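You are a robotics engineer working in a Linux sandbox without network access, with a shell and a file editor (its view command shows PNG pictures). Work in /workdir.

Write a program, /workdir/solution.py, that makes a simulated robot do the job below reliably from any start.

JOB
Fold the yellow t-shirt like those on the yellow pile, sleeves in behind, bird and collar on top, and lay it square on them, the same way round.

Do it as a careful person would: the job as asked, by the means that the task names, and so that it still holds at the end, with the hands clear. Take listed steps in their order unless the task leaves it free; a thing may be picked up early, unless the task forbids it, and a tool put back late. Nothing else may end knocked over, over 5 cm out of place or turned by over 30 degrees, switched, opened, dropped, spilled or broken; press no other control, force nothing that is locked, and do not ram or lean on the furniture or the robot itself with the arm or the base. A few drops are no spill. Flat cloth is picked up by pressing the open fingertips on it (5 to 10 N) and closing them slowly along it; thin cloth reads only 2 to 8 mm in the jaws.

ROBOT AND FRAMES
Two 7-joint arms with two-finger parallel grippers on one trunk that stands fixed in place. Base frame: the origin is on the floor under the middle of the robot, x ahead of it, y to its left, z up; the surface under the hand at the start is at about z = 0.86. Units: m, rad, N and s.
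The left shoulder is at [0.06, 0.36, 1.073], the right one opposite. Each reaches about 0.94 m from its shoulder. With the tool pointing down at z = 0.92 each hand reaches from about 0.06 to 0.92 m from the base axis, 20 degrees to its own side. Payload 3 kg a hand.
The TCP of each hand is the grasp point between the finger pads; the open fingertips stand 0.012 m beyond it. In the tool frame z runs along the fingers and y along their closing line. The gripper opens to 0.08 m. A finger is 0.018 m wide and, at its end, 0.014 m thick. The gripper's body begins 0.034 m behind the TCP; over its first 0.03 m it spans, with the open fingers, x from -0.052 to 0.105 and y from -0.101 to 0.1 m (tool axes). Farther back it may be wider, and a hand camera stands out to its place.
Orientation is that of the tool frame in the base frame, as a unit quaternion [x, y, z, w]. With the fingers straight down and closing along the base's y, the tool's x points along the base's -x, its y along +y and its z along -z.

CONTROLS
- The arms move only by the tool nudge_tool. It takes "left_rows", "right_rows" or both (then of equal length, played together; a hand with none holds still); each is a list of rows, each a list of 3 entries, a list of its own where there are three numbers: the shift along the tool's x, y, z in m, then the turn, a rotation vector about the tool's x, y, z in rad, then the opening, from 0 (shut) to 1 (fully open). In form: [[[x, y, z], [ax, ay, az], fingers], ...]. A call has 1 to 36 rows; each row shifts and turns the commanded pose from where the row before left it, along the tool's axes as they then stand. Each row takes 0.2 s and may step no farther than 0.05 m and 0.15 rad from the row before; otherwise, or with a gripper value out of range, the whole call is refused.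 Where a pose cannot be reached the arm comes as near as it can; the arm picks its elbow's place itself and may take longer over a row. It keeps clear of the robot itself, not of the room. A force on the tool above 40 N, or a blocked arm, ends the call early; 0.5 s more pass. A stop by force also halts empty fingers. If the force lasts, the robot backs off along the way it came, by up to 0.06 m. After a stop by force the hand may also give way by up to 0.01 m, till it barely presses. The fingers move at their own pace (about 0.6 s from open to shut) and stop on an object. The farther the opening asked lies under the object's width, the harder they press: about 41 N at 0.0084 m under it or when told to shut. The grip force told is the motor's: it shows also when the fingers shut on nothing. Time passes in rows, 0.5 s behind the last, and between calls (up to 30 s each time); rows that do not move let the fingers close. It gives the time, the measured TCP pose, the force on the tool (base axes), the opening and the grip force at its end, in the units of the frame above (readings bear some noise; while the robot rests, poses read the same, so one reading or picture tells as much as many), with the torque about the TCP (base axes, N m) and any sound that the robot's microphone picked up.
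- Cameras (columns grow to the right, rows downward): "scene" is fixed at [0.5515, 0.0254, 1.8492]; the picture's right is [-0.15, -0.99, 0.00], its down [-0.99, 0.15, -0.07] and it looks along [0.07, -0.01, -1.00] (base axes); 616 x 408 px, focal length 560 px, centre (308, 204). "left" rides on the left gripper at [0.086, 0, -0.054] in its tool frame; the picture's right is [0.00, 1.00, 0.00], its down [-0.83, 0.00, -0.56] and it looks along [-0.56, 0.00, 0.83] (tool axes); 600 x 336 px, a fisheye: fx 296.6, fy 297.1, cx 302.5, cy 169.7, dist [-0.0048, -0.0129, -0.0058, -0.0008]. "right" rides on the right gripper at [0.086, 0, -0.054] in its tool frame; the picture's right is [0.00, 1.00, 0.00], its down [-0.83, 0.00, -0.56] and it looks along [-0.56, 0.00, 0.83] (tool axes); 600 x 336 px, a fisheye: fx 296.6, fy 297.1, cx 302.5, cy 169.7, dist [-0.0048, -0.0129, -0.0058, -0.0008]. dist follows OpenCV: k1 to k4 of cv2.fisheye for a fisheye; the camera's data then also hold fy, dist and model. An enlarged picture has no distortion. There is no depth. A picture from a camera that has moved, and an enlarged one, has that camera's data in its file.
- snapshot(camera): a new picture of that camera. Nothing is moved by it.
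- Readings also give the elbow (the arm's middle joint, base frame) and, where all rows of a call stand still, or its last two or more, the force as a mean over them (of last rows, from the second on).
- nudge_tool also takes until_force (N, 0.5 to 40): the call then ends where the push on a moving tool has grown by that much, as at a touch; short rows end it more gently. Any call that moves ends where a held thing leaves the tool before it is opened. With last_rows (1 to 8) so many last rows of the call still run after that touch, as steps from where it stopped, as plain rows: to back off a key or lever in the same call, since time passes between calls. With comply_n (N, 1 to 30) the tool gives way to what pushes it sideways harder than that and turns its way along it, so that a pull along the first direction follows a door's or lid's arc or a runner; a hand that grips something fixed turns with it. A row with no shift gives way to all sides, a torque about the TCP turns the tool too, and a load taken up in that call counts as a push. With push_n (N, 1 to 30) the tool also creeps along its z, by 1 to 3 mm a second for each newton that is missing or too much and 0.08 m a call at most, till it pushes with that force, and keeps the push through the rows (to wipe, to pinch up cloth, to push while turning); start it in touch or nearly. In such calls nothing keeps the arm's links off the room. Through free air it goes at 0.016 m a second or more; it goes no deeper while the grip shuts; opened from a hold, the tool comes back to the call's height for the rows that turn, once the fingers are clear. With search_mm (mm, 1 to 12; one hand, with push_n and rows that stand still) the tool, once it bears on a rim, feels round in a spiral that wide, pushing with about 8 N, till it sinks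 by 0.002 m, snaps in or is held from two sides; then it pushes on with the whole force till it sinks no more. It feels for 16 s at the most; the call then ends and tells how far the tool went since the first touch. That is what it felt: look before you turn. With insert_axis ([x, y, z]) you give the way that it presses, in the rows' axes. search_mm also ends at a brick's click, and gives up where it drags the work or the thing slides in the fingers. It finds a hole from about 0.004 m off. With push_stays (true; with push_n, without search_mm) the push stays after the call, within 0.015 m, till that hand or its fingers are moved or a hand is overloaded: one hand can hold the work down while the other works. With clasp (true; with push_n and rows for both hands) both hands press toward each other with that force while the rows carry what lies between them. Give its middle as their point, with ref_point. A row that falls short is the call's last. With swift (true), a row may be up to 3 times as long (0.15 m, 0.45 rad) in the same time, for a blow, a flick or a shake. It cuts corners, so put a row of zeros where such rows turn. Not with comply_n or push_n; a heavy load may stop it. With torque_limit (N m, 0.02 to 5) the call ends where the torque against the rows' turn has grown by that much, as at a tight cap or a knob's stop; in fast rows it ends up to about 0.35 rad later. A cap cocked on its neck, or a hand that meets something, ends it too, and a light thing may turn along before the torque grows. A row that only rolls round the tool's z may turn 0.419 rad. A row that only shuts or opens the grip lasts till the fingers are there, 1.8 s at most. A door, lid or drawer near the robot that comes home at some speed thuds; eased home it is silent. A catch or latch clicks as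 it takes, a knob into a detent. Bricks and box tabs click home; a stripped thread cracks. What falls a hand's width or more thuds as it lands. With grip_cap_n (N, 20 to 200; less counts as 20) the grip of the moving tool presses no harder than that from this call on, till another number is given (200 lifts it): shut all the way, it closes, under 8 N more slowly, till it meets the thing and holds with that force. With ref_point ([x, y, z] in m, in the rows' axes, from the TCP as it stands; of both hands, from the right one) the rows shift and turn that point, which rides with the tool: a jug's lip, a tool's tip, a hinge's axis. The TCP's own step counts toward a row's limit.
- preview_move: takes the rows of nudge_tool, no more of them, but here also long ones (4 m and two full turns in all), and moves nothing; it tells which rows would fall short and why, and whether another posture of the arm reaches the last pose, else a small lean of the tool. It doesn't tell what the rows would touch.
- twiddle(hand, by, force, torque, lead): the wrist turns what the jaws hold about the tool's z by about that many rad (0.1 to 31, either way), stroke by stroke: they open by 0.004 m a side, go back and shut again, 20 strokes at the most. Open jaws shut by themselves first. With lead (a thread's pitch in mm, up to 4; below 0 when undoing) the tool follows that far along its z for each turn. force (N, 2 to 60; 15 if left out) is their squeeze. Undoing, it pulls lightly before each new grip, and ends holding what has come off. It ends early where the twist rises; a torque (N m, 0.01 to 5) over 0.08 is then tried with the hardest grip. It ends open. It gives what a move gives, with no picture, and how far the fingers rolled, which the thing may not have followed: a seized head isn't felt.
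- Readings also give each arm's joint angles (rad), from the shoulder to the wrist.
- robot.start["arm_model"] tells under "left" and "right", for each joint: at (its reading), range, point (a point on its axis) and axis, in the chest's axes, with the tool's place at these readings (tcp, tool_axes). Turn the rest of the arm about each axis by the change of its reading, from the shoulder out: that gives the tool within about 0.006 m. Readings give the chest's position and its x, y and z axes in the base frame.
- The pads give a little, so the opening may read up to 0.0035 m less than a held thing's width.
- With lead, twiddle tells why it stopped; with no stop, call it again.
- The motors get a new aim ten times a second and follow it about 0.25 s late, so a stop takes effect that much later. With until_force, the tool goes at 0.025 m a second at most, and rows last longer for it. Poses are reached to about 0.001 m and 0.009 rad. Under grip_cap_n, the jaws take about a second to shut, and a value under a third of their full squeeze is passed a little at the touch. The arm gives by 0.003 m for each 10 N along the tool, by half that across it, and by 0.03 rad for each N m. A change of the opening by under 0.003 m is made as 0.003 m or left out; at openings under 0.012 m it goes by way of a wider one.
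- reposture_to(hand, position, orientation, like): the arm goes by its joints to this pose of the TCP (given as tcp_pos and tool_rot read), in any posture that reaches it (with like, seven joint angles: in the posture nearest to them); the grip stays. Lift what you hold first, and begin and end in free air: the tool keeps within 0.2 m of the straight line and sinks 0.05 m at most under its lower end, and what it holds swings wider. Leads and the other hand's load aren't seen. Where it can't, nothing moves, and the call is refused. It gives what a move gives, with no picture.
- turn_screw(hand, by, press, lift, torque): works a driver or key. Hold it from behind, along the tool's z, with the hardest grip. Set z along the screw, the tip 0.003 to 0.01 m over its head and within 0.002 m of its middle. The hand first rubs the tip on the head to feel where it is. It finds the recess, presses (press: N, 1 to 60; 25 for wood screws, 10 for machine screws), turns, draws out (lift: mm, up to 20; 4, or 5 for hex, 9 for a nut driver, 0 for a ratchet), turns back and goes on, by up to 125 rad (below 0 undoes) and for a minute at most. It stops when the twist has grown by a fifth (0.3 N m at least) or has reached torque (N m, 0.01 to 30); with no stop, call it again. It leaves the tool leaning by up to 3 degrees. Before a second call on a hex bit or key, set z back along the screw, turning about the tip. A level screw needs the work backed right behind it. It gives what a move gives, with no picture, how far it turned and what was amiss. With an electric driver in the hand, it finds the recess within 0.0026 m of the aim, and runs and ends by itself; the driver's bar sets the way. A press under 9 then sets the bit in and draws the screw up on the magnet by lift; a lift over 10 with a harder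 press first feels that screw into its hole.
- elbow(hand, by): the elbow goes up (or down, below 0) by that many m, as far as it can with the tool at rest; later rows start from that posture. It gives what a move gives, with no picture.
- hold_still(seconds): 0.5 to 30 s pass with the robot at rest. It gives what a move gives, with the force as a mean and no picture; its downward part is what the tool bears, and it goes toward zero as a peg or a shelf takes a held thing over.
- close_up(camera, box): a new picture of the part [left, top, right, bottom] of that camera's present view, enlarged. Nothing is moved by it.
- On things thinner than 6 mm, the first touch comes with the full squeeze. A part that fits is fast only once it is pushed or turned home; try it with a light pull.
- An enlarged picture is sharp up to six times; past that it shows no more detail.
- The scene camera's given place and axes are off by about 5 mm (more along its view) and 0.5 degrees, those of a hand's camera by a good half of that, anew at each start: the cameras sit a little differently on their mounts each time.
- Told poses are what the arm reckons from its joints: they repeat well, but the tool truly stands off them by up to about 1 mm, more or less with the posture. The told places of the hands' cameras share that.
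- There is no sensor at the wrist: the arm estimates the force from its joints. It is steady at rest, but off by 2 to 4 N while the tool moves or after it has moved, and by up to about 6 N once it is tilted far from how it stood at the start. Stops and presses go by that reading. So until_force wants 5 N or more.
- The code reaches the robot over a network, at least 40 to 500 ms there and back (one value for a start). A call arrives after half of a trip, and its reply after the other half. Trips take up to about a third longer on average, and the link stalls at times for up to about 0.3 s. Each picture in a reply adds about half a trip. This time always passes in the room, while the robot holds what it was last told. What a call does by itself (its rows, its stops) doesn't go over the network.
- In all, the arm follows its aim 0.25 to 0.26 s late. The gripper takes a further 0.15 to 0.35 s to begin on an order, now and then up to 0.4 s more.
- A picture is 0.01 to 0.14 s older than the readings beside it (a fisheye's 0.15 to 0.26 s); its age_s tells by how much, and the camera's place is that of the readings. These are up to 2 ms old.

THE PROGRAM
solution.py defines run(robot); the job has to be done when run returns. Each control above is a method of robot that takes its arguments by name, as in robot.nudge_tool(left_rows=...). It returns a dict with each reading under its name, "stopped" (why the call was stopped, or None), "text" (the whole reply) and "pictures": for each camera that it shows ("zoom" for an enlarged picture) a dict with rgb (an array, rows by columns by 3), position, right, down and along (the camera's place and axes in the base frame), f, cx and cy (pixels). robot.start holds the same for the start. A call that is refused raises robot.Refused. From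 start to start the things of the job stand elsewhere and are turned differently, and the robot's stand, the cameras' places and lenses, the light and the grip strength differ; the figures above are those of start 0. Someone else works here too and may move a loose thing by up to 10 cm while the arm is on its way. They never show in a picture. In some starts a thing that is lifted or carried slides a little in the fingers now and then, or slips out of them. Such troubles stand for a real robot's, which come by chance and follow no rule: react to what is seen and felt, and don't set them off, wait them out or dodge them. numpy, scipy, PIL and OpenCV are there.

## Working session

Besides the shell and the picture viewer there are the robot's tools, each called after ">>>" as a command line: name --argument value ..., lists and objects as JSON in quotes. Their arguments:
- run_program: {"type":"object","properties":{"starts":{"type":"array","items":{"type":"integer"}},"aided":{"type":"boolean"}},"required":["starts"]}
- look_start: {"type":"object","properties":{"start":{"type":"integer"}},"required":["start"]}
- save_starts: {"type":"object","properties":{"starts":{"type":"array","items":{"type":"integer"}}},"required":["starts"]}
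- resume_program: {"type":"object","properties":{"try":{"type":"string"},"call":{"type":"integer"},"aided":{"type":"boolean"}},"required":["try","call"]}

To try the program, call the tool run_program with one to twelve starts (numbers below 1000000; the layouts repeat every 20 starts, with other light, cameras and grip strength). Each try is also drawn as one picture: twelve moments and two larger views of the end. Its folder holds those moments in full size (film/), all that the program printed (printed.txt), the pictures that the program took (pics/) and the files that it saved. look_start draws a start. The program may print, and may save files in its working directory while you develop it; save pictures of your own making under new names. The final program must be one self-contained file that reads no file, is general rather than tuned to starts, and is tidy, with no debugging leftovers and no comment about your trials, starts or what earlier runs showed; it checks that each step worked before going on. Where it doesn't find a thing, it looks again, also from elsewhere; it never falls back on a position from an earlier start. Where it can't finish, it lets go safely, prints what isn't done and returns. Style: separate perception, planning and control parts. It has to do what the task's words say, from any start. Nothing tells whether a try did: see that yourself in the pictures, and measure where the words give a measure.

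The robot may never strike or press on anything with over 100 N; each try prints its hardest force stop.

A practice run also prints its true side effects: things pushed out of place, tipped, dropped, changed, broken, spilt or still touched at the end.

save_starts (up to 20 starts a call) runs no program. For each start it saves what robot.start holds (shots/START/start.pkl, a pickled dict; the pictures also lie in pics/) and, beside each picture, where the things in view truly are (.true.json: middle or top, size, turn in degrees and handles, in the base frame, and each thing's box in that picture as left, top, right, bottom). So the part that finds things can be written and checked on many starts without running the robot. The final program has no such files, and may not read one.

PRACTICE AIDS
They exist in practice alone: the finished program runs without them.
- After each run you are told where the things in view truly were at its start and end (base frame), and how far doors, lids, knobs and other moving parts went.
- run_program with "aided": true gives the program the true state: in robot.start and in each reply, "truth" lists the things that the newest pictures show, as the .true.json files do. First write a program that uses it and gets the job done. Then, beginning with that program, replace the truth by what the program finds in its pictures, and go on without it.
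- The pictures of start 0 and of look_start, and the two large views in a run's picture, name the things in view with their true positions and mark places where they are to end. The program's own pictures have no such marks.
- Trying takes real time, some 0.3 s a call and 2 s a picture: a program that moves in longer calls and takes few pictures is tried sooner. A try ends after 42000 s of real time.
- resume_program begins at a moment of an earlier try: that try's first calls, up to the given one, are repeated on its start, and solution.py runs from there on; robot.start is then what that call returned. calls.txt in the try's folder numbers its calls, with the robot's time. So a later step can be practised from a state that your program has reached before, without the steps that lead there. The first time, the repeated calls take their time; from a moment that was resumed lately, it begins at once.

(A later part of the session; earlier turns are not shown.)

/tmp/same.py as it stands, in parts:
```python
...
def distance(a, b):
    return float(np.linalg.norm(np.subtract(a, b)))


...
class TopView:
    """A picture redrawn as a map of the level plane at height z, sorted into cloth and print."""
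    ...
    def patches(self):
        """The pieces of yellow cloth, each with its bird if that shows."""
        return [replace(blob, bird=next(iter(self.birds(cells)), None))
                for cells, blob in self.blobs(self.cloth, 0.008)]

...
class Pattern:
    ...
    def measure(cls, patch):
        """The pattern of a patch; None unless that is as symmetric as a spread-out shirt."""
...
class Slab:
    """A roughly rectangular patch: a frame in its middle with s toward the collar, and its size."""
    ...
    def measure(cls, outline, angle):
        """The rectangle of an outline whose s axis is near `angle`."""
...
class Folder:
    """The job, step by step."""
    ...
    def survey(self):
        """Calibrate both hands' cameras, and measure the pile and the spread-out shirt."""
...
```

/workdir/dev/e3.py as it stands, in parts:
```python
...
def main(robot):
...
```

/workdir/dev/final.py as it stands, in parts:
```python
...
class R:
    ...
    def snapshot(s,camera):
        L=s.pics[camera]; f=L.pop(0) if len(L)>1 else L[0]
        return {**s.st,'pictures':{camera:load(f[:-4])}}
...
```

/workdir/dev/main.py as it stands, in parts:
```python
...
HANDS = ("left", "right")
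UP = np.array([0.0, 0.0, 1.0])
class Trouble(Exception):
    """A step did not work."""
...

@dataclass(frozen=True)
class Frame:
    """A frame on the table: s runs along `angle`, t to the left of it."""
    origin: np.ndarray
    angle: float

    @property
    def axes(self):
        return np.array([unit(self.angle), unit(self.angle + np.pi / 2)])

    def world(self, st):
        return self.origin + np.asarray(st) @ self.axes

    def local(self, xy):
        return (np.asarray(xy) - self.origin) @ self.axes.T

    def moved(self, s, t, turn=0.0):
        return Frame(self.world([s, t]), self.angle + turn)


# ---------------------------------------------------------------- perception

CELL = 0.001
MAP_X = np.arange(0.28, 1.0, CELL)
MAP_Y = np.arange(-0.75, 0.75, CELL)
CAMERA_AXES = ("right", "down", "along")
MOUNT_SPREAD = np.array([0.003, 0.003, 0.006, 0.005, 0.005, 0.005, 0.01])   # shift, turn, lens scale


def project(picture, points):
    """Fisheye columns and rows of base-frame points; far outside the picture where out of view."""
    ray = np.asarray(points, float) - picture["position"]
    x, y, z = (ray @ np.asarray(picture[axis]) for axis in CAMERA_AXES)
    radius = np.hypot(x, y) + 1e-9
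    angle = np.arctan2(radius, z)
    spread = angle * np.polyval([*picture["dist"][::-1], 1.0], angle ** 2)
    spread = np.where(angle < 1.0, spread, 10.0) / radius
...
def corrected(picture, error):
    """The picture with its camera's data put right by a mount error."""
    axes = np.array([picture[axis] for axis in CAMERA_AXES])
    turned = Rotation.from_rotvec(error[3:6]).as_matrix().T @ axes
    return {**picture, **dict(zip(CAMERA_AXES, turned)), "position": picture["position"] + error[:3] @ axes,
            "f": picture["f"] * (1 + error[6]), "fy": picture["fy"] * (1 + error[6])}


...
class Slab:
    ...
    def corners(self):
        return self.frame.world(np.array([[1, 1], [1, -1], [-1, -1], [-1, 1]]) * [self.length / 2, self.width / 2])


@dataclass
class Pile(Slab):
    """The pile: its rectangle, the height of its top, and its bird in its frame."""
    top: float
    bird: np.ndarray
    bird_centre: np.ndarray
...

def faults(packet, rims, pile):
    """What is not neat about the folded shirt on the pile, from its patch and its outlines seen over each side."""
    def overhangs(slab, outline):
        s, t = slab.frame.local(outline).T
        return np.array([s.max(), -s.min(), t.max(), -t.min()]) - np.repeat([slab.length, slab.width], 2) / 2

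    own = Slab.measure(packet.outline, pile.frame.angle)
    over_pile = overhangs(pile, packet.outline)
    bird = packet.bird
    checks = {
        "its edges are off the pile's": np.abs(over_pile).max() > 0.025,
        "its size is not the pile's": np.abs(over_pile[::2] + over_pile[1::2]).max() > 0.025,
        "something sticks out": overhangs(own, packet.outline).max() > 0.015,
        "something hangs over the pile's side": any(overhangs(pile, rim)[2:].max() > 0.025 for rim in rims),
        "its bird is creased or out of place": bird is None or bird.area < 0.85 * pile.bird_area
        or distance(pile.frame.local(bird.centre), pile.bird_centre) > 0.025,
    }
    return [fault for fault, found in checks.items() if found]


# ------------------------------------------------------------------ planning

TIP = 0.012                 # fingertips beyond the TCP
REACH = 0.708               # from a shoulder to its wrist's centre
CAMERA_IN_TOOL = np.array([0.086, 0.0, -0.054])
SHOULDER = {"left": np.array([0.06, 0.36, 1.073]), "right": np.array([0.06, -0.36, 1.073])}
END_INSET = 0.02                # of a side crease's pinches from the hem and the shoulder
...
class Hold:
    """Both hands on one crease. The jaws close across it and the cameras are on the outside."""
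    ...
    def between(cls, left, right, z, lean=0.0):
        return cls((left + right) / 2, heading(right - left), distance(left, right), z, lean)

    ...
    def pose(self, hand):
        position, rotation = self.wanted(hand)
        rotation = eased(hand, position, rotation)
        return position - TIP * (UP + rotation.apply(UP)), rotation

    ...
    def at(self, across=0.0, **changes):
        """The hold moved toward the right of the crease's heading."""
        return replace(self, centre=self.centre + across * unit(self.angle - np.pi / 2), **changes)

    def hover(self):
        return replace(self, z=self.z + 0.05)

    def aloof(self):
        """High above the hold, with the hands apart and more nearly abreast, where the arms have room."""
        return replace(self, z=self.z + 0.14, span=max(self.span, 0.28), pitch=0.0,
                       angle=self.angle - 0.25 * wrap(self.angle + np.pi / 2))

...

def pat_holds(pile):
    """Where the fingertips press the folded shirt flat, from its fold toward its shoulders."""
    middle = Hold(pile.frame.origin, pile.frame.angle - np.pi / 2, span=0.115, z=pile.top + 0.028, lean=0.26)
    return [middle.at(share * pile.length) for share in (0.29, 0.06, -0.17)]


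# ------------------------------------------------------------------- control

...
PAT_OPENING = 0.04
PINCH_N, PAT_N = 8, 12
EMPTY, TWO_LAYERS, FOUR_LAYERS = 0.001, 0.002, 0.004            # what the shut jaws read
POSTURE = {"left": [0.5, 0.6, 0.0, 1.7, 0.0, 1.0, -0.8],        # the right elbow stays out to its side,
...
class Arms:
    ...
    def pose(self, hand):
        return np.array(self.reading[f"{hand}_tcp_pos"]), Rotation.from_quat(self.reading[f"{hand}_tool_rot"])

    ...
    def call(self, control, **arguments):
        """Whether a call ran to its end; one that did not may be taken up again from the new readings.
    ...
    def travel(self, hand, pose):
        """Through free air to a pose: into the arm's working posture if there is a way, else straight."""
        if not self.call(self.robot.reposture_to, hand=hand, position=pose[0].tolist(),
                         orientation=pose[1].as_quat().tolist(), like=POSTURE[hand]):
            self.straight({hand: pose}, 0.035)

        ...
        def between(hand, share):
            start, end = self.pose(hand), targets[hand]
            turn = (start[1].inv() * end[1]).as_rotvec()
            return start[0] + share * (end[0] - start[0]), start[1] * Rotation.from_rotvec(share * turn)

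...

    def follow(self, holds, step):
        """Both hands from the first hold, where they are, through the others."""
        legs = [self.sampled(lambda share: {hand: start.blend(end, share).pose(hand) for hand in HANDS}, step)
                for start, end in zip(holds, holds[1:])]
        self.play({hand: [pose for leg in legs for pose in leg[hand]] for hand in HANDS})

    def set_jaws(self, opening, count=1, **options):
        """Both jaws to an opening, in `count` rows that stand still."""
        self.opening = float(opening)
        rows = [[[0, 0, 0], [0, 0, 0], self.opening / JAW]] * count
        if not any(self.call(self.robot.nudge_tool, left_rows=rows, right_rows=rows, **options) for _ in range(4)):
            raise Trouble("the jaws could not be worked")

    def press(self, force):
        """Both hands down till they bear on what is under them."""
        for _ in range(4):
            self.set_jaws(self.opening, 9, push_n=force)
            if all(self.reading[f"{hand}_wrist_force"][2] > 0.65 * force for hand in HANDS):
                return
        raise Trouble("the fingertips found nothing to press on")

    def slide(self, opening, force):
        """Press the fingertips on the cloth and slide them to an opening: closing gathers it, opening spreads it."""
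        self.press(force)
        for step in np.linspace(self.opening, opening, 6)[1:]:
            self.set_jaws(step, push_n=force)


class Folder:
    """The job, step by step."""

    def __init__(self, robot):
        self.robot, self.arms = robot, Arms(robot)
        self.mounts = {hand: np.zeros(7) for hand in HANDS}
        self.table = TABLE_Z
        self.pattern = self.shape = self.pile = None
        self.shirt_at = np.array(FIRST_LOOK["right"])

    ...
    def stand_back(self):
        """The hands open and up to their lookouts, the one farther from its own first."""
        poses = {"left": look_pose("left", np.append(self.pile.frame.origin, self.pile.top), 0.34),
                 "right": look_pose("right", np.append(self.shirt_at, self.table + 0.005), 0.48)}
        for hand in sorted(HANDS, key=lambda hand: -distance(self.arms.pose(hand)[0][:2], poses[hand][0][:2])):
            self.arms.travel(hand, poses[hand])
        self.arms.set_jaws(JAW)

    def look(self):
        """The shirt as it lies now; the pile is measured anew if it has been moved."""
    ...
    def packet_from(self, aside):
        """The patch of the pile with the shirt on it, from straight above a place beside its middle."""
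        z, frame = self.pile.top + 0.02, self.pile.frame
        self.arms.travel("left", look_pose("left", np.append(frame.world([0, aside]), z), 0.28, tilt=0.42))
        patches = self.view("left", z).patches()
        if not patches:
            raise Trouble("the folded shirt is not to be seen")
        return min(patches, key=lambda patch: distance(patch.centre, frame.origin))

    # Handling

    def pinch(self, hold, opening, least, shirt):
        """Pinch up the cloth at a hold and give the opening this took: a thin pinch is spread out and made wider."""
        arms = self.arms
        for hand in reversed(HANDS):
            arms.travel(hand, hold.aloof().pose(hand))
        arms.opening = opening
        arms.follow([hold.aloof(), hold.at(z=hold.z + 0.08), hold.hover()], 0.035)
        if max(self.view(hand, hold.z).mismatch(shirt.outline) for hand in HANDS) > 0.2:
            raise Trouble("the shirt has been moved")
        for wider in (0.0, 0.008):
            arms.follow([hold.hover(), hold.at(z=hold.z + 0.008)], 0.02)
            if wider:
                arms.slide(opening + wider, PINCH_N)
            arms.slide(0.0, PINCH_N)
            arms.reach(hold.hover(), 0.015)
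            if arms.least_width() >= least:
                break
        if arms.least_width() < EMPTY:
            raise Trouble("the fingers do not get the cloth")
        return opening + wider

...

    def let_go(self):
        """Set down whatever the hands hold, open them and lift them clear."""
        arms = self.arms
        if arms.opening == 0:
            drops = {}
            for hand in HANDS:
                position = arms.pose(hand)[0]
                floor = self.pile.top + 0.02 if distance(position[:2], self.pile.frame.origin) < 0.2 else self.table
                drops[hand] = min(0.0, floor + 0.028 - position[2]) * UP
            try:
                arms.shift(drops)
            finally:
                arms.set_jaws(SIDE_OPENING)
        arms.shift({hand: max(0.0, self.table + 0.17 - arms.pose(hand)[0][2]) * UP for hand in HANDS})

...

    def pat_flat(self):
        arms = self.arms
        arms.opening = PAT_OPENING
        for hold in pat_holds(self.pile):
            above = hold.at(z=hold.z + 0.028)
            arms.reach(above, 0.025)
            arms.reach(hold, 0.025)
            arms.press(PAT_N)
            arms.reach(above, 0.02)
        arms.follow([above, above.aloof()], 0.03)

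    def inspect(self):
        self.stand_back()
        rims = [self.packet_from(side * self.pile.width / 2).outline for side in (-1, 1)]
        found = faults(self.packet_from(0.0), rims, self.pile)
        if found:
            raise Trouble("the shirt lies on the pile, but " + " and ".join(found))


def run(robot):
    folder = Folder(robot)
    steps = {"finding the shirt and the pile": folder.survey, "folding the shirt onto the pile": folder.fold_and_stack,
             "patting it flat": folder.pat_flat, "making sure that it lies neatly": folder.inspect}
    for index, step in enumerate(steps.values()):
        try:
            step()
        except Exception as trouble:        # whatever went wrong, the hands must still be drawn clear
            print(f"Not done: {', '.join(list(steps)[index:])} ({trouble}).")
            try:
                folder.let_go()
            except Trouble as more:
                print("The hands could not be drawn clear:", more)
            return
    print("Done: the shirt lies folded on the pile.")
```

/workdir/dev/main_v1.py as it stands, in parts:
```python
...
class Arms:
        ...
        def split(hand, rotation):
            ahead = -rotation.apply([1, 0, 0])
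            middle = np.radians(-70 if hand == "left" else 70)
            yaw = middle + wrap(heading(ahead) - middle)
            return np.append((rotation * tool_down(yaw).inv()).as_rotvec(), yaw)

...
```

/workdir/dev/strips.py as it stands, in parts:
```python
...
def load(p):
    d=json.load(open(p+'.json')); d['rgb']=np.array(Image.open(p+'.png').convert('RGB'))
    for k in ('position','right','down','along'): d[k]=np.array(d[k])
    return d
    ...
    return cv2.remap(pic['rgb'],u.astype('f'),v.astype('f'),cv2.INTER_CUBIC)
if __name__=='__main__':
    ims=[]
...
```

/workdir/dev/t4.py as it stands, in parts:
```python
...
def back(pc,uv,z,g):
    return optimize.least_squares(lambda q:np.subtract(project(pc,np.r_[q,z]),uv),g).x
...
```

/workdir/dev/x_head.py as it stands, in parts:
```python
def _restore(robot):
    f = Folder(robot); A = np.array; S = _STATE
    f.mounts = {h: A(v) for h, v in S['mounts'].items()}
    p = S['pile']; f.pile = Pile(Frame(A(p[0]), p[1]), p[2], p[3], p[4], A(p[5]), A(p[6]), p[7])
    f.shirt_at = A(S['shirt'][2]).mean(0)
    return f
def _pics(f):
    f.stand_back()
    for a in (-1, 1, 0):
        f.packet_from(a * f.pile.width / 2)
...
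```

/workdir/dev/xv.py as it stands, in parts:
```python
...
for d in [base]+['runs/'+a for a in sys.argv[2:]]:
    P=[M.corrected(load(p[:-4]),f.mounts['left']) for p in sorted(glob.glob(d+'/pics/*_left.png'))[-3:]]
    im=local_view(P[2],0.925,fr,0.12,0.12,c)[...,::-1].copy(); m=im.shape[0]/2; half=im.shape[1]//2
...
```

View /tmp/x.png

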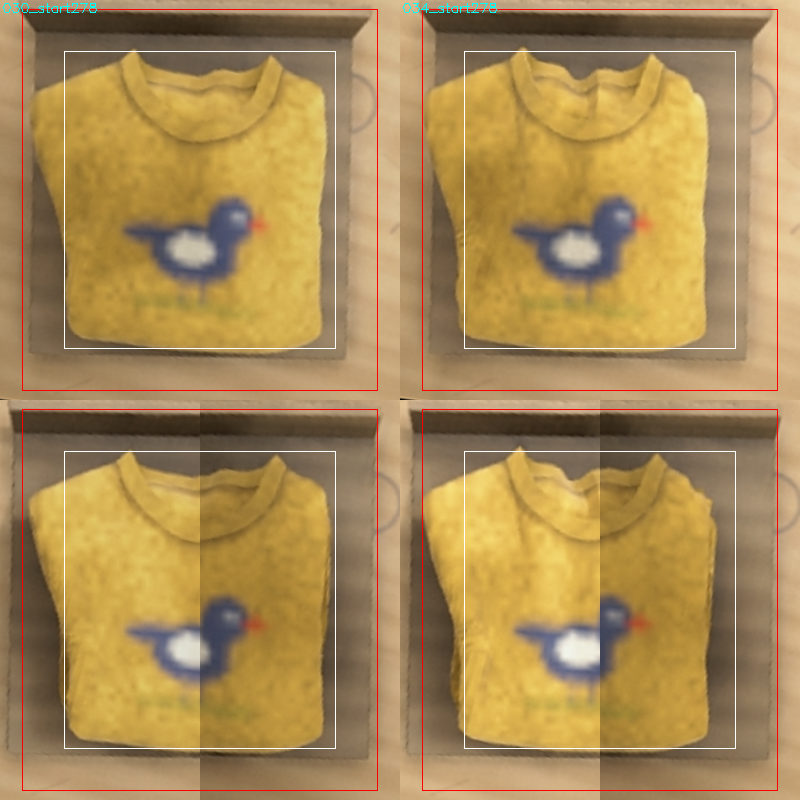

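```bash
cd /workdir && cp dev/final_v9.py solution.py && ls runs/034_start278/pics runs/034_start278/film | head -40 && python - <<'EOF'
import cv2,glob,numpy as np
rows=[]
for d in ('runs/033_start275','runs/034_start278'):
    L=sorted(glob.glob(d+'/pics/*_left.png')); R=sorted(glob.glob(d+'/pics/*_right.png'))
    print(L,R)
    rows.append(np.hstack([cv2.resize(cv2.imread(p)[60:336,130:470],None,fx=2,fy=2) for p in (L[-4],R[-1])]))
cv2.imwrite('/tmp/j.png',np.vstack(rows))
EOF
```

```text
runs/034_start278/film:
00_0s.png
01_23s.png
02_48s.png
03_71s.png
04_92s.png
05_115s.png
06_150s.png
07_177s.png
08_210s.png
09_250s.png
10_315s.png
11_365s.png

runs/034_start278/pics:
168_left.json
168_left.png
175_left.json
175_left.png
176_right.json
176_right.png
198_left.json
198_left.png
200_left.json
200_left.png
202_left.json
202_left.png
['runs/033_start275/pics/164_left.png', 'runs/033_start275/pics/171_left.png', 'runs/033_start275/pics/180_left.png', 'runs/033_start275/pics/182_left.png', 'runs/033_start275/pics/184_left.png'] ['runs/033_start275/pics/172_right.png']
['runs/034_start278/pics/168_left.png', 'runs/034_start278/pics/175_left.png', 'runs/034_start278/pics/198_left.png', 'runs/034_start278/pics/200_left.png', 'runs/034_start278/pics/202_left.png'] ['runs/034_start278/pics/176_right.png']
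```

View /tmp/j.png

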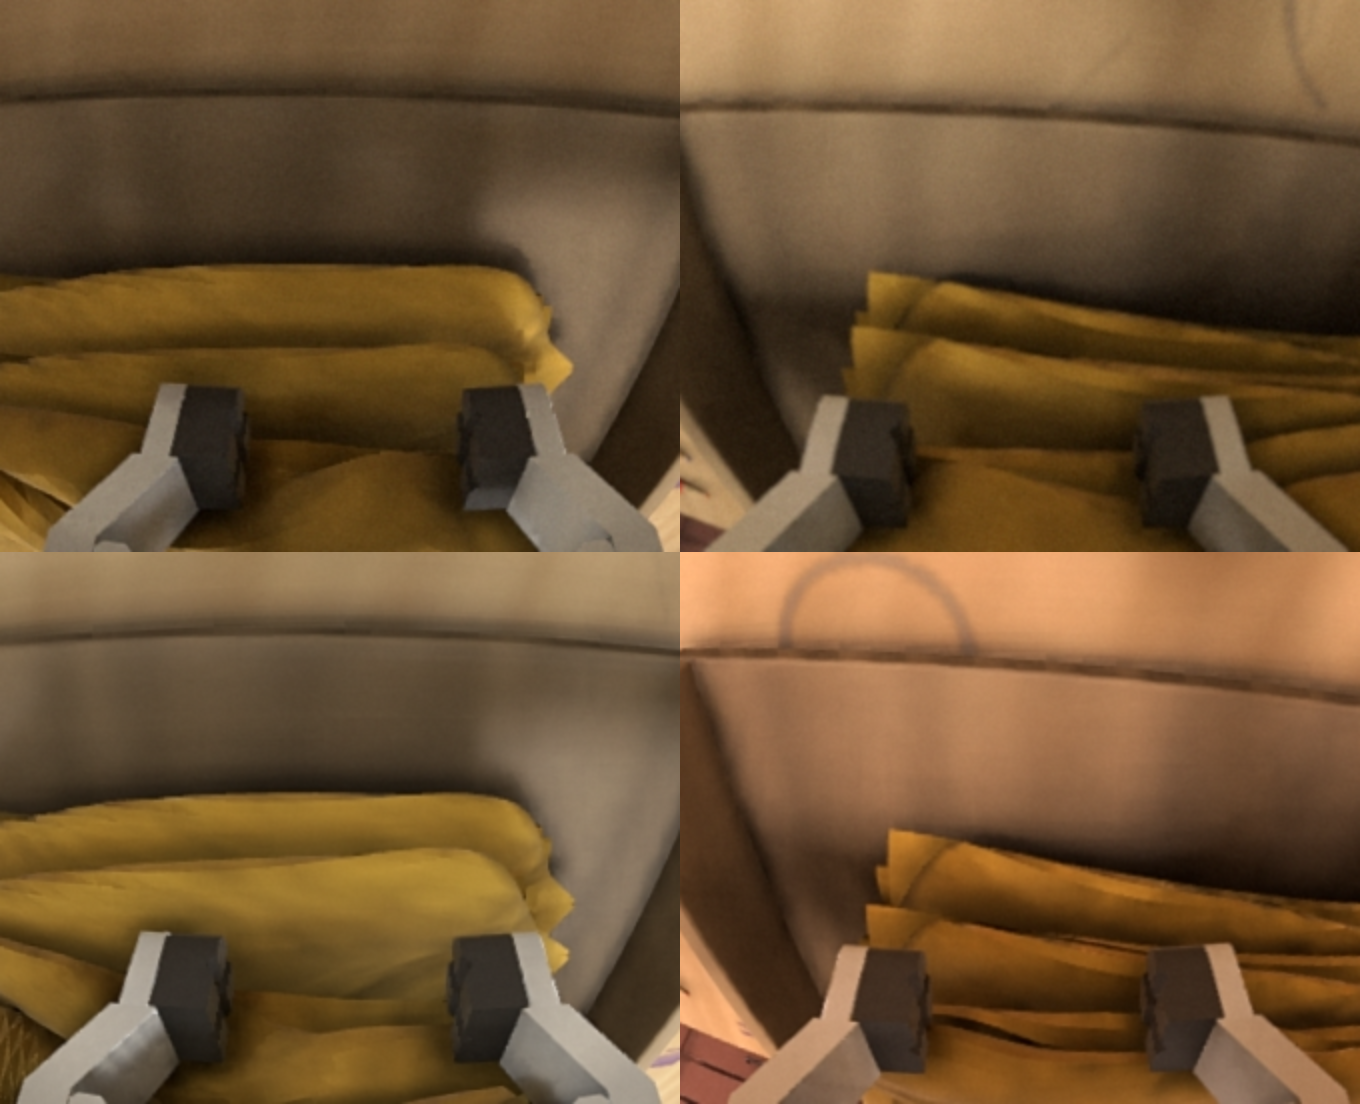

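```bash
cd /workdir && cat >> dev/x_head.py <<'EOF'
def _jog3(f, s, inl, inr, opening=0.04, lean=0.0, rise=0.007, low=0.0):
    arms, pile = f.arms, f.pile
    def hold(l, r, z):
        tl, tr = pile.width / 2 + 0.009 - l, -(pile.width / 2 + 0.009 - r)
        return Hold.between(pile.frame.world([s, tl]), pile.frame.world([s, tr]), pile.top + z, lean)
    wide, near, tight = hold(-0.04, -0.04, low), hold(min(inl, -0.008), min(inr, -0.008), low), hold(inl, inr, rise)
    up = hold(min(inl, -0.003), min(inr, -0.003), rise)
    for hand in HANDS:
        arms.travel(hand, wide.aloof().pose(hand))
    arms.opening = opening
    arms.follow([wide.aloof(), wide.hover()], 0.03)
    arms.follow([wide.hover(), wide], 0.02)
    arms.follow([wide, near, up, tight], 0.005)
    print('jogged', pile.width, pile.top, [(np.round(pile.frame.local(arms.pose(h)[0][:2]), 4), arms.reading[h + '_wrist_force']) for h in HANDS])
    for h in HANDS: f.robot.snapshot(camera=h)
    out = replace(wide, z=tight.z + 0.004)
    arms.follow([tight, out, out.hover()], 0.012)
    arms.follow([out.hover(), out.aloof()], 0.03)
EOF
cat > dev/x.py <<'EOF'
def run(robot):
    f = _restore(robot)
    _jog3(f, 0.03, 0.015, -0.02)
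    _pics(f)
    a = pat_holds(f.pile)[0].aloof()
    for h in HANDS: f.arms.travel(h, a.pose(h))
    f.pat_flat()
    _pics(f)
EOF
cat dev/main.py dev/state278.py dev/x_head.py dev/x.py > solution.py && python -c "import solution"
python - <<'EOF'
s=open('/workdir/dev/xv.py').read()
s=s.replace("""    P=[M.corrected(load(p[:-4]),f.mounts['left']) for p in sorted(glob.glob(d+'/pics/*_left.png'))[-3:]]""","""    d,_,k=d.partition(':'); L=sorted(glob.glob(d+'/pics/*_left.png')); L=L[:len(L)-int(k or 0)]
    P=[M.corrected(load(p[:-4]),f.mounts['left']) for p in L[-3:]]""")
open('/workdir/dev/xv.py','w').write(s)
EOF
```

```text
(no output)
```

>>> resume_program --try "030_start278" --call 135

```text
start 278: the program ran to its end; ended at 391 s after 42 calls; force stops 0; side effects: none; picture: runs/035_start278/film.png
truly, at the start (base frame, m): yellow t-shirt middle [0.635, -0.179, 0.862], its own corners (two of the hem, then the upper outer ends) [[0.804, -0.33, 0.862], [0.829, -0.062, 0.865], [0.567, 0.037, 0.863], [0.528, -0.38, 0.863]], the middle of its top edge [0.475, -0.165, 0.862], 100% lying open; folded yellow t-shirt middle [0.577, 0.3, 0.898], turned -76.0 degrees; folded yellow t-shirt middle [0.585, 0.312, 0.878], turned -78.0 degrees; shirt pile board middle [0.586, 0.308, 0.881], turned -77.0 degrees
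truly, at the end (base frame, m): yellow t-shirt middle [0.57, 0.303, 0.92], its own corners (two of the hem, then the upper outer ends) [[0.635, 0.364, 0.917], [0.657, 0.268, 0.915], [0.606, 0.3, 0.914], [0.632, 0.319, 0.921]], the middle of its top edge [0.651, 0.318, 0.91], 29% lying open; folded yellow t-shirt middle [0.577, 0.3, 0.898], turned -76.0 degrees; folded yellow t-shirt middle [0.585, 0.312, 0.878], turned -78.0 degrees; shirt pile board middle [0.586, 0.308, 0.881], turned -77.0 degrees; separated paint bottle middle [0.88, 0.25, 0.908], turned 90.0 degrees; blunt pencil middle [0.851, 0.35, 0.864], turned -84.0 degrees; blunt pencil middle [0.851, 0.39, 0.864], turned -87.0 degrees; separated paint bottle middle [0.88, 0.18, 0.908], turned 90.0 degrees; blunt pencil middle [0.851, 0.43, 0.864], turned -90.0 degrees; airbrush colour cup middle [0.88, 0.07, 0.876], turned 90.0 degrees
truly, parts that move: ultrasonic run key slides from 0 (shut) to 4 (open) mm: -0 at the start, -0 to -0 on the way, -0 at the end; paint shaker cup turns from 0 (shut) to 360 (open) degrees: -0 at the start, -0 to -0 on the way, -0 at the end
jogged 0.15834578435199348 0.9048582425167566 [(array([0.0295, 0.074 ]), [0.0, -0.6, -1.8]), (array([ 0.0303, -0.1084]), [3.3, -0.9, 0.2])]
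```

```bash
cd /workdir && cp dev/final_v9.py solution.py; python dev/xv.py 030_start278 035_start278:3 035_start278
```

```text
(no output)
```

View /tmp/x.png

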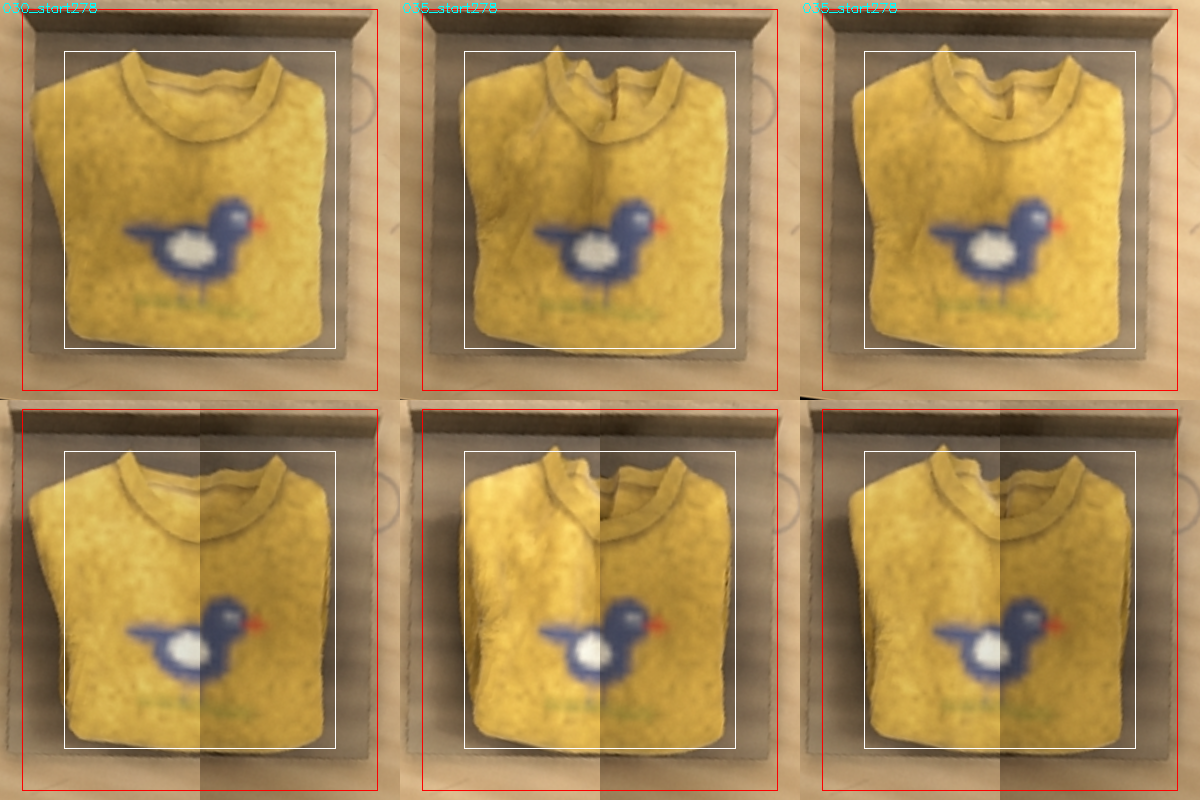

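```bash
cd /workdir && for b in 014 015 016 022 023 025 026 027 028 029 030; do echo $b $(ls -d runs/${b}_* | sed 's/.*start//' | sort -n | tr '\n' ' ') log:$(ls runs/${b}_*/log.txt 2>/dev/null | wc -l); done; cat > dev/lie.py <<'EOF'
"""What the program itself would measure of the end state. usage: lie.py BATCH..."""
import sys,glob,json,pickle; sys.path.insert(0,'/workdir/dev')
import numpy as np, main as M, final as F
from strips import load
from multiprocessing import Pool
def one(d):
    f=M.Folder(F.R(d)); f.survey(); pile=f.pile; fr=pile.frame
    P=[M.corrected(load(p[:-4]),f.mounts['left']) for p in sorted(glob.glob(d+'/pics/*_left.png'))[-3:]]
    pk=[min(M.TopView(p,pile.top+0.02).patches(),key=lambda e:M.distance(e.centre,fr.origin)) for p in P]
    return d,pile,pk,f.pattern
if __name__=='__main__':
    for b in sys.argv[1:]:
        out=Pool(2).map(one,sorted(glob.glob(f'runs/{b}_start*'),key=lambda d:int(d.split('start')[1])))
        pickle.dump(out,open(f'/tmp/lie{b}.pkl','wb'))
EOF
time python dev/lie.py 029 030
```

```text
014 80 81 82 85 87 88 91 92 93 95 96 97 log:12
015 101 102 103 104 106 107 109 112 113 115 117 118 log:12
016 120 121 122 125 127 128 130 132 133 134 136 139 log:12
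022 1000 1001 1013 1022 1028 1039 1046 1052 1071 1076 1083 1095 log:12
023 141 142 144 146 148 149 152 154 155 157 158 160 log:0
025 161 162 165 167 168 172 173 174 175 176 177 178 log:12
026 180 181 182 183 184 186 188 189 190 191 197 199 log:12
027 201 202 203 206 208 209 211 212 213 214 217 218 log:12
028 220 221 222 224 225 227 231 233 235 236 237 238 log:12
029 240 241 242 243 246 247 248 250 251 252 254 259 log:0
030 264 265 269 273 275 276 277 278 284 289 log:0
real	0m39.533s
user	1m3.209s
sys	0m6.576s
```

```bash
cd /workdir && python dev/lie.py 023; cat > /tmp/t.py <<'EOF'
import sys,pickle; sys.path.insert(0,'/workdir/dev')
import numpy as np, main as M
truth={264:3,265:-2,269:-12,273:-3,275:-19,276:-2,277:-7,278:-2,284:3,289:-8}
for b in ('023','029','030'):
  for d,pile,pk,pat in pickle.load(open(f'/tmp/lie{b}.pkl','rb')):
    fr=pile.frame; st=fr.local(pk[2].outline); tips=[]
    for side in (1,-1):
        q=st[(side*st[:,1]>0.0)&(side*st[:,1]<0.075)]; tips.append(q[np.argmax(q[:,0])])
    o=[]
    for side,r in ((1,pk[1]),(-1,pk[0])):
        q=fr.local(r.outline); i=np.argmax(side*q[:,1]); o+=[side*q[i,1]-pile.width/2,q[i,0]]
    own=M.Slab.measure(pk[2].outline,fr.angle); oo=own.frame.local(pk[2].outline)
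    n=int(d.split('start')[1])
    print(d[5:],'collar %4.0f'%(1000*np.mean(tips,0)[1]),'true',truth.get(n),'tips',np.int32(np.round(1000*np.ravel(tips))),'left/at right/at',np.int32(np.round(1000*np.array(o))),'own %.0f'%(1000*(np.abs(oo)-[own.length/2,own.width/2]).max()),'bird',np.int32(np.round(1000*(fr.local(pk[2].bird.centre)-pile.bird_centre))),'top %.4f'%pile.top)
EOF
python /tmp/t.py; grep -n "^##" runs/026_start186/log.txt | cut -c1-200 | head -30; tail -3 runs/026_start186/calls.txt
```

```text
023_start141 collar    5 true None tips [ 88  46  82 -36] left/at right/at [ 5 35  2 55] own 5 bird [2 0] top 0.9064
023_start142 collar   18 true None tips [ 86  61  92 -26] left/at right/at [14 44  0 58] own 6 bird [ 8 -2] top 0.9052
023_start144 collar    2 true None tips [ 82  45  86 -41] left/at right/at [ 5 13  2 36] own 4 bird [  0 -10] top 0.9051
023_start146 collar    1 true None tips [ 84  41  87 -39] left/at right/at [11 38  3 63] own 7 bird [ 7 -6] top 0.9053
023_start148 collar    5 true None tips [ 77  42  76 -31] left/at right/at [ 6  9 10 38] own 4 bird [-13 -16] top 0.9044
023_start149 collar   -1 true None tips [ 85  40  88 -42] left/at right/at [ 5  0  0 44] own 3 bird [  2 -10] top 0.9054
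023_start152 collar    5 true None tips [ 84  41  86 -30] left/at right/at [11 38  1 48] own 5 bird [ 5 -4] top 0.9044
023_start154 collar   21 true None tips [ 85  62  89 -21] left/at right/at [12 56  3 47] own 7 bird [8 2] top 0.9063
023_start155 collar    4 true None tips [ 85  48  85 -39] left/at right/at [15 48  0 36] own 7 bird [ 0 -5] top 0.9045
023_start157 collar   15 true None tips [ 88  58  92 -27] left/at right/at [19 33  7 42] own 8 bird [12  7] top 0.9050
023_start158 collar   -1 true None tips [ 89  40  88 -42] left/at right/at [ 7 49  2 62] own 7 bird [14 -4] top 0.9045
023_start160 collar   14 true None tips [ 86  54  87 -26] left/at right/at [ 5 11  2 43] own 5 bird [ 9 -3] top 0.9058
029_start240 collar   -0 true None tips [ 87  43  88 -43] left/at right/at [ 4 14 10 47] own 5 bird [-2 -7] top 0.9064
029_start241 collar   -9 true None tips [ 91  33  84 -51] left/at right/at [ 7 46 12 48] own 7 bird [ 10 -10] top 0.9056
029_start242 collar   -1 true None tips [ 86  42  86 -43] left/at right/at [ 6 11  2 52] own 4 bird [ 1 -8] top 0.9034
029_start243 collar    3 true None tips [ 83  45  86 -40] left/at right/at [ 4 25  1 38] own 6 bird [ 0 -4] top 0.9055
029_start246 collar   -3 true None tips [ 86  37  87 -44] left/at right/at [ 8 26  1 30] own 3 bird [  3 -11] top 0.9049
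029_start247 collar   -1 true None tips [ 84  41  86 -43] left/at right/at [ 5 11  0 40] own 4 bird [-2 -6] top 0.9041
029_start248 collar    2 true None tips [ 87  43  88 -39] left/at right/at [ 6  8  7 56] own 5 bird [ 7 -5] top 0.9051
029_start250 collar   -0 true None tips [ 87  42  87 -43] left/at right/at [ 5 22  8 49] own 6 bird [ 3 -8] top 0.9055
029_start251 collar   -0 true None tips [ 84  39  83 -40] left/at right/at [ 6 16  5 36] own 3 bird [ 6 -2] top 0.9046
029_start252 collar  -10 true None tips [ 90  33  84 -53] left/at right/at [15 51  9 54] own 12 bird [ 7 -9] top 0.9053
029_start254 collar   -6 true None tips [ 87  36  84 -48] left/at right/at [ 6 63 16 52] own 9 bird [10 -9] top 0.9058
029_start259 collar  -15 true None tips [ 84  27  83 -56] left/at right/at [ 5  8  9 53] own 5 bird [ 3 -6] top 0.9061
030_start264 collar    2 true 3 tips [ 87  44  90 -41] left/at right/at [ 8 49  5 52] own 8 bird [ 1 -3] top 0.9059
030_start265 collar    1 true -2 tips [ 86  41  84 -40] left/at right/at [ 6 12  9 50] own 6 bird [ 3 -8] top 0.9055
030_start269 collar  -12 true -12 tips [ 94  29  90 -53] left/at right/at [ 6 29  9 62] own 4 bird [ 10 -12] top 0.9058
030_start273 collar   -2 true -3 tips [ 90  41  86 -45] left/at right/at [ 5  7  8 56] own 9 bird [ 9 -9] top 0.9059
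030_start275 collar  -20 true -19 tips [ 90  23  88 -63] left/at right/at [15 48 15 52] own 6 bird [  6 -17] top 0.9058
030_start276 collar   -2 true -2 tips [ 84  42  83 -46] left/at right/at [ 5 21  8 43] own 7 bird [-1 -7] top 0.9048
030_start277 collar  -10 true -7 tips [ 84  31  82 -52] left/at right/at [ 6  9  3 21] own 6 bird [  4 -15] top 0.9047
030_start278 collar   -3 true -2 tips [ 89  39  85 -45] left/at right/at [22 55  0 40] own 8 bird [ 8 -7] top 0.9049
030_start284 collar    2 true 3 tips [ 88  46  84 -42] left/at right/at [ 6 39  8 55] own 9 bird [ 0 -3] top 0.9051
030_start289 collar  -11 true -8 tips [ 92  31  86 -53] left/at right/at [ 5  2  8 60] own 4 bird [ 9 -7] top 0.9048
21:## calib 5 [ 0.0015 -0.001  -0.0033 -0.0036 -0.0037  0.0019  0.0002] [0.5449 0.2681 0.9066] 0.6487
31:## pile Frame(origin=array([0.5774, 0.2567]), angle=-0.1415) 0.1722 0.1572 0.9065 [-0.0335  0.0063] 0.0021
50:## calib 5 [-0.0021  0.0033  0.0069 -0.0013 -0.0028  0.0061  0.0055] [ 0.5871 -0.1751  0.864 ] 0.2909
54:## variant 6 None [
55:## pattern 0.3562 0.2150 [0.2315 0.0006] 0.0023
63:## placed_by (array([-0.0001, -0.0002]), -0.0068, 0.0009)
67:## look Frame(origin=array([ 0.8179, -0.2001]), angle=3.0323) [[134, 135, 135, 212, 145], [134, 134, 134, 213, 147]]
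75:## mismatch 0.0
77:## mismatch 0.0
94:## pinched 3.2/3.5
114:## placed_by (array([-0.0001, -0.0002]), -0.0067, 0.0010)
118:## look Frame(origin=array([ 0.5418, -0.2878]), angle=1.0731) [[135, 134, 135, 213, 142], [69, 70, 73, 73, 73]]
126:## mismatch 0.0
128:## mismatch 0.0
145:## pinched 3.5/3.5
165:## placed_by (array([-0.0004, -0.0004]), -0.0117, 0.0019)
169:## look Frame(origin=array([ 0.5402, -0.2844]), angle=1.0896) [[80, 80, 76, 74, 73], [69, 69, 73, 73, 73]]
170:## strip Slab(frame=Frame(origin=array([ 0.6179, -0.1299]), angle=1.0611), length=0.3439, width=0.1476) (Hold(centre=array([ 0.6161, -0.1335]), angle=-0.5096, span=0.1197, z=0.868, lean=0.13, pitc
178:## mismatch 0.0045
180:## mismatch 0.0
199:## pinched 6.7/6.2
205:## placed_by (array([-0.0008,  0.0016]), -0.0056, 0.0024)
207:## placed_by (array([-0.0019, -0.004 ]), -0.0312, 0.0079)
263:## end [] Slab(frame=Frame(origin=array([0.573 , 0.2627]), angle=-0.1233), length=0.1716, width=0.1539) [-0.0935 -0.0778] [0.0863 0.0881] [-0.0252  0.0096] rims [-0.0799  0.0922]
145 251.2 s reposture_to
146 253.5 s reposture_to
147 254.4 s nudge_tool
```

```bash
cd /workdir && cp dev/main.py dev/main_v9.py && python - <<'EOF'
p='dev/main.py'; s=open(p).read()
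def swap(old,new):
    global s
    assert s.count(old)==1,old
    s=s.replace(old,new)
a=s.index('def faults(packet, rims, pile):'); b=s.index('# ------------------------------------------------------------------ planning')
s=s[:a]+'''@dataclass
class Packet:
    """The folded shirt on the pile: its patch seen from over its middle, and its outline from over each side."""
    pile: Pile
    patch: Blob
    rims: dict

    @property
    def skew(self):
        """How far to the left of the pile's middle the collar lies, by its two tips; 0 unless those show."""
        s, t = self.pile.frame.local(self.patch.outline).T
        left, right = (t[side * t > 0][np.argmax(s[side * t > 0])] if (side * t > 0).any() else 0 for side in (1, -1))
        return (left + right) / 2 if 0.065 < left - right < 0.1 else 0.0

    @property
    def jut(self):
        """The farthest that the cloth reaches over a side of the pile: by how much, on which side and at which s."""
        return max((side * t - self.pile.width / 2, side, s)
                   for side, rim in self.rims.items() for s, t in self.pile.frame.local(rim))

    def faults(self):
        """What is not neat about it."""
        pile, outline, bird = self.pile, self.patch.outline, self.patch.bird
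        over_pile = pile.overhangs(outline)
        checks = {
            "its edges are off the pile's": max(np.abs(over_pile).max(), self.jut[0]) > 0.025,
            "its size is not the pile's": np.abs(over_pile[::2] + over_pile[1::2]).max() > 0.025,
            "something sticks out": Slab.measure(outline, pile.frame.angle).overhangs(outline).max() > 0.015,
            "its collar is off the middle": abs(self.skew) > 0.018,
            "its bird is creased or out of place": bird is None or bird.area < 0.85 * pile.bird_area
            or distance(pile.frame.local(bird.centre), pile.bird_centre) > 0.025,
        }
        return [fault for fault, found in checks.items() if found]


'''+s[b:]
swap('''[self.length / 2, self.width / 2])

''','''[self.length / 2, self.width / 2])

    def overhangs(self, outline):
        """How far an outline reaches over the collar end, the other end, the left side and the right side."""
        s, t = self.frame.local(outline).T
        return np.array([s.max(), -s.min(), t.max(), -t.min()]) - np.repeat([self.length, self.width], 2) / 2

''')
a=s.index('def pat_holds(pile):'); b=s.index('# ------------------------------------------------------------------- control')
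s=s[:a]+'''def over_packet(pile, s, t=0.0):
    """The fingertips just over the folded shirt, to both sides of a place in the pile's frame."""
    return Hold(pile.frame.world([s, t]), pile.frame.angle - np.pi / 2, span=0.115, z=pile.top + 0.028, lean=0.26)


def pat_holds(pile):
    """Where the fingertips press the folded shirt flat, from its fold toward its shoulders."""
    return [over_packet(pile, share * pile.length) for share in (-0.29, -0.06, 0.17)]


def centring_drag(pile, skew):
    """Where to press on the shoulders, and the shift that centres the collar once the cloth has sprung back."""
    shift = -skew - np.copysign(0.003, skew)
    return over_packet(pile, 0.23 * pile.length, -shift / 2), np.append(shift * pile.frame.axes[1], 0)


def pushing_holds(pile, side, s):
    """One hand's way in from beside the pile and up over its edge, against a jut at s; the other hand keeps off."""
    def hold(gap, height):
        left, right = (way * (pile.width / 2 + FINGER / 2 + (gap if way == side else CLEAR)) for way in (1, -1))
        middle = np.clip(s, -0.04, 0.03)
        return Hold.between(*pile.frame.world([[middle, left], [middle, right]]), pile.top + height)

    return [hold(CLEAR, 0.0), hold(0.008, 0.0), hold(0.003, 0.007), hold(-0.008, 0.007)]


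'''+s[b:]
swap('''TIP = 0.012                 # fingertips beyond the TCP
''','''TIP = 0.012                 # fingertips beyond the TCP
FINGER = 0.018              # a finger's width
CLEAR = 0.04                # from the pile's side to a finger that comes down beside it
''')
swap('''PINCH_N, PAT_N = 8, 12
''','''PINCH_N, PAT_N, DRAG_N = 8, 12, 5
SKEW_OK, JUT_OK = 0.012, 0.017                  # what is left as it lies, since pushing cloth can pleat it
''')
swap('''    def follow(self, holds, step):
''','''    def approach(self, hold, opening, order=HANDS):
        """One hand after the other to high above a hold, then both down to just over it, with the jaws set."""
        for hand in order:
            self.travel(hand, hold.aloof().pose(hand))
        self.opening = opening
        self.follow([hold.aloof(), hold.at(z=hold.z + 0.08), hold.hover()], 0.035)

    def follow(self, holds, step):
''')
swap('''        for hand in reversed(HANDS):
            arms.travel(hand, hold.aloof().pose(hand))
        arms.opening = opening
        arms.follow([hold.aloof(), hold.at(z=hold.z + 0.08), hold.hover()], 0.035)
        if max(''','''        arms.approach(hold, opening, HANDS[::-1])
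        if max(''')
swap('''            self.set_jaws(step, push_n=force)

''','''            self.set_jaws(step, push_n=force)

    def drag(self, shift, force):
        """Press the fingertips on the cloth and shift both hands, taking it along."""
        self.press(force)
        rows = {}
        for hand in HANDS:
            position, rotation = self.pose(hand)
            rows[f"{hand}_rows"] = self.rows(hand, [(position + shift * step / 8, rotation) for step in range(1, 9)])
        self.call(self.robot.nudge_tool, push_n=force, **rows)

''')
swap('''        return min(patches, key=lambda patch: distance(patch.centre, frame.origin))

''','''        return min(patches, key=lambda patch: distance(patch.centre, frame.origin))

    def inspect(self):
        self.stand_back()
        rims = {side: self.packet_from(side * self.pile.width / 2).outline for side in (-1, 1)}
        return Packet(self.pile, self.packet_from(0.0), rims)

''')
a=s.index('    def pat_flat(self):'); b=s.index('def run(robot):')
pat=s[a:s.index('    def inspect(self):',a)]
s=s[:a]+'''    def neaten(self):
        """Pat the shirt flat and look at it; centre a skewed collar or push in a jutting side, and do so again."""
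        for chances in (3, 2, 1, 0):
            self.pat_flat()
            packet = self.inspect()
            jut, side, s = packet.jut
            if not chances or jut > CLEAR - 0.005:
                break
            if abs(packet.skew) > SKEW_OK:
                self.centre_collar(packet.skew)
            elif jut > JUT_OK:
                self.push_in(side, s)
            else:
                break
        if packet.faults():
            raise Trouble("the shirt lies on the pile, but " + " and ".join(packet.faults()))


'''+s[b:]
swap('''    def let_go(self):
''',pat+'''    def centre_collar(self, skew):
        arms = self.arms
        hold, shift = centring_drag(self.pile, skew)
        arms.approach(hold, PAT_OPENING)
        arms.follow([hold.hover(), hold], 0.025)
        arms.drag(shift, DRAG_N)
        arms.shift(dict.fromkeys(HANDS, 0.04 * UP))

    def push_in(self, side, s):
        arms = self.arms
        beside, *inward = pushing_holds(self.pile, side, s)
        arms.approach(beside, PAT_OPENING)
        arms.follow([beside.hover(), beside], 0.02)
        arms.follow([beside, *inward], 0.005)
        arms.follow([inward[-1], beside.at(z=inward[-1].z + 0.004), beside.hover().hover()], 0.015)

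    def let_go(self):
''')
swap('''             "patting it flat": folder.pat_flat, "making sure that it lies neatly": folder.inspect}''','''             "making it lie neatly": folder.neaten}''')
open(p,'w').write(s)
EOF
awk 'length>120' dev/main.py; python -m pyflakes dev/main.py 2>&1 | head; cat > dev/x.py <<'EOF'
def run(robot):
    f = _restore(robot); pat = f.pat_flat; look = f.inspect; first = [1]
    f.pat_flat = lambda: first.pop() if first else pat()
    def inspect():
        p = look(); print('skew %.0f jut %s faults %s' % (1000 * p.skew, np.round(np.array(p.jut) * [1000, 1, 1000]), p.faults())); return p
    f.inspect = inspect
    try: f.neaten()
    except Trouble as t: print('Trouble', t)
EOF
cat dev/main.py dev/state275.py dev/x_head.py dev/x.py > solution.py && python -c "import solution"; cat > /tmp/t2.py <<'EOF'
import sys,pickle,time; sys.path.insert(0,'/workdir/dev')
import numpy as np, main as M
for b in ('023','029','030'):
  for d,pile,pk,pat in pickle.load(open(f'/tmp/lie{b}.pkl','rb')):
    p=M.Packet(pile,pk[2],{-1:pk[0].outline,1:pk[1].outline})
    print(d[5:],'%4.0f'%(1000*p.skew),np.round(np.array(p.jut)*[1000,1,1000]),p.faults())
EOF
python /tmp/t2.py
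```

```text
python3.13: No module named pyflakes
023_start141    5 [ 5.  1. 35.] []
023_start142   18 [14.  1. 44.] []
023_start144    2 [ 5.  1. 13.] []
023_start146    1 [11.  1. 38.] []
023_start148    5 [10. -1. 38.] ["its edges are off the pile's"]
023_start149   -1 [ 5.  1. -0.] []
023_start152    5 [11.  1. 38.] []
023_start154   21 [12.  1. 56.] ['its collar is off the middle']
023_start155    4 [15.  1. 48.] []
023_start157   15 [19.  1. 33.] []
023_start158   -1 [ 7.  1. 49.] []
023_start160   14 [ 5.  1. 11.] []
029_start240   -0 [10. -1. 47.] []
029_start241   -9 [12. -1. 48.] []
029_start242   -1 [ 6.  1. 11.] []
029_start243    3 [ 4.  1. 25.] []
029_start246   -3 [ 8.  1. 26.] []
029_start247   -1 [ 5.  1. 11.] []
029_start248    2 [ 7. -1. 56.] []
029_start250   -0 [ 8. -1. 49.] []
029_start251   -0 [ 6.  1. 16.] []
029_start252  -10 [15.  1. 51.] []
029_start254   -6 [16. -1. 52.] []
029_start259  -15 [ 9. -1. 53.] []
030_start264    2 [ 8.  1. 49.] []
030_start265    1 [ 9. -1. 50.] []
030_start269  -12 [ 9. -1. 62.] []
030_start273   -2 [ 8. -1. 56.] []
030_start275  -20 [15. -1. 52.] ['its collar is off the middle']
030_start276   -2 [ 8. -1. 43.] []
030_start277  -10 [6. 1. 9.] []
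030_start278   -3 [22.  1. 55.] []
030_start284    2 [ 8. -1. 55.] []
030_start289  -11 [ 8. -1. 60.] []
```

>>> resume_program --try "030_start275" --call 134

```text
start 275: the program ran to its end; ended at 328 s after 68 calls; force stops 0; side effects: none; picture: runs/036_start275/film.png
truly, at the start (base frame, m): yellow t-shirt middle [0.642, -0.18, 0.862], its own corners (two of the hem, then the upper outer ends) [[0.451, -0.058, 0.862], [0.47, -0.326, 0.865], [0.744, -0.382, 0.863], [0.715, 0.035, 0.863]], the middle of its top edge [0.803, -0.168, 0.862], 100% lying open; folded yellow t-shirt middle [0.59, 0.274, 0.898], turned -77.0 degrees; folded yellow t-shirt middle [0.598, 0.285, 0.878], turned -79.0 degrees; shirt pile board middle [0.599, 0.281, 0.881], turned -78.0 degrees
truly, at the end (base frame, m): yellow t-shirt middle [0.58, 0.278, 0.919], its own corners (two of the hem, then the upper outer ends) [[0.643, 0.373, 0.908], [0.664, 0.261, 0.925], [0.616, 0.295, 0.924], [0.628, 0.266, 0.924]], the middle of its top edge [0.671, 0.284, 0.923], 30% lying open; folded yellow t-shirt middle [0.59, 0.268, 0.898], turned -79.0 degrees; folded yellow t-shirt middle [0.598, 0.284, 0.878], turned -80.0 degrees; shirt pile board middle [0.599, 0.281, 0.881], turned -78.0 degrees; separated paint bottle middle [0.88, 0.25, 0.908], turned 90.0 degrees; separated paint bottle middle [0.88, 0.18, 0.908], turned 90.0 degrees; blunt pencil middle [0.851, 0.35, 0.864], turned -84.0 degrees; blunt pencil middle [0.851, 0.39, 0.864], turned -87.0 degrees; blunt pencil middle [0.851, 0.43, 0.864], turned -90.0 degrees; airbrush colour cup middle [0.88, 0.07, 0.876], turned 90.0 degrees; airbrush colour cup middle [0.88, 0.01, 0.876], turned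 90.0 degrees
truly, parts that move: ultrasonic run key slides from 0 (shut) to 4 (open) mm: -0 at the start, -0 to -0 on the way, -0 at the end; paint shaker cup turns from 0 (shut) to 360 (open) degrees: -0 at the start, -0 to -0 on the way, -0 at the end
skew -20 jut [15. -1. 48.] faults ['its collar is off the middle']
skew -2 jut [24.  1. 59.] faults []
skew -11 jut [15.  1. 22.] faults []
```

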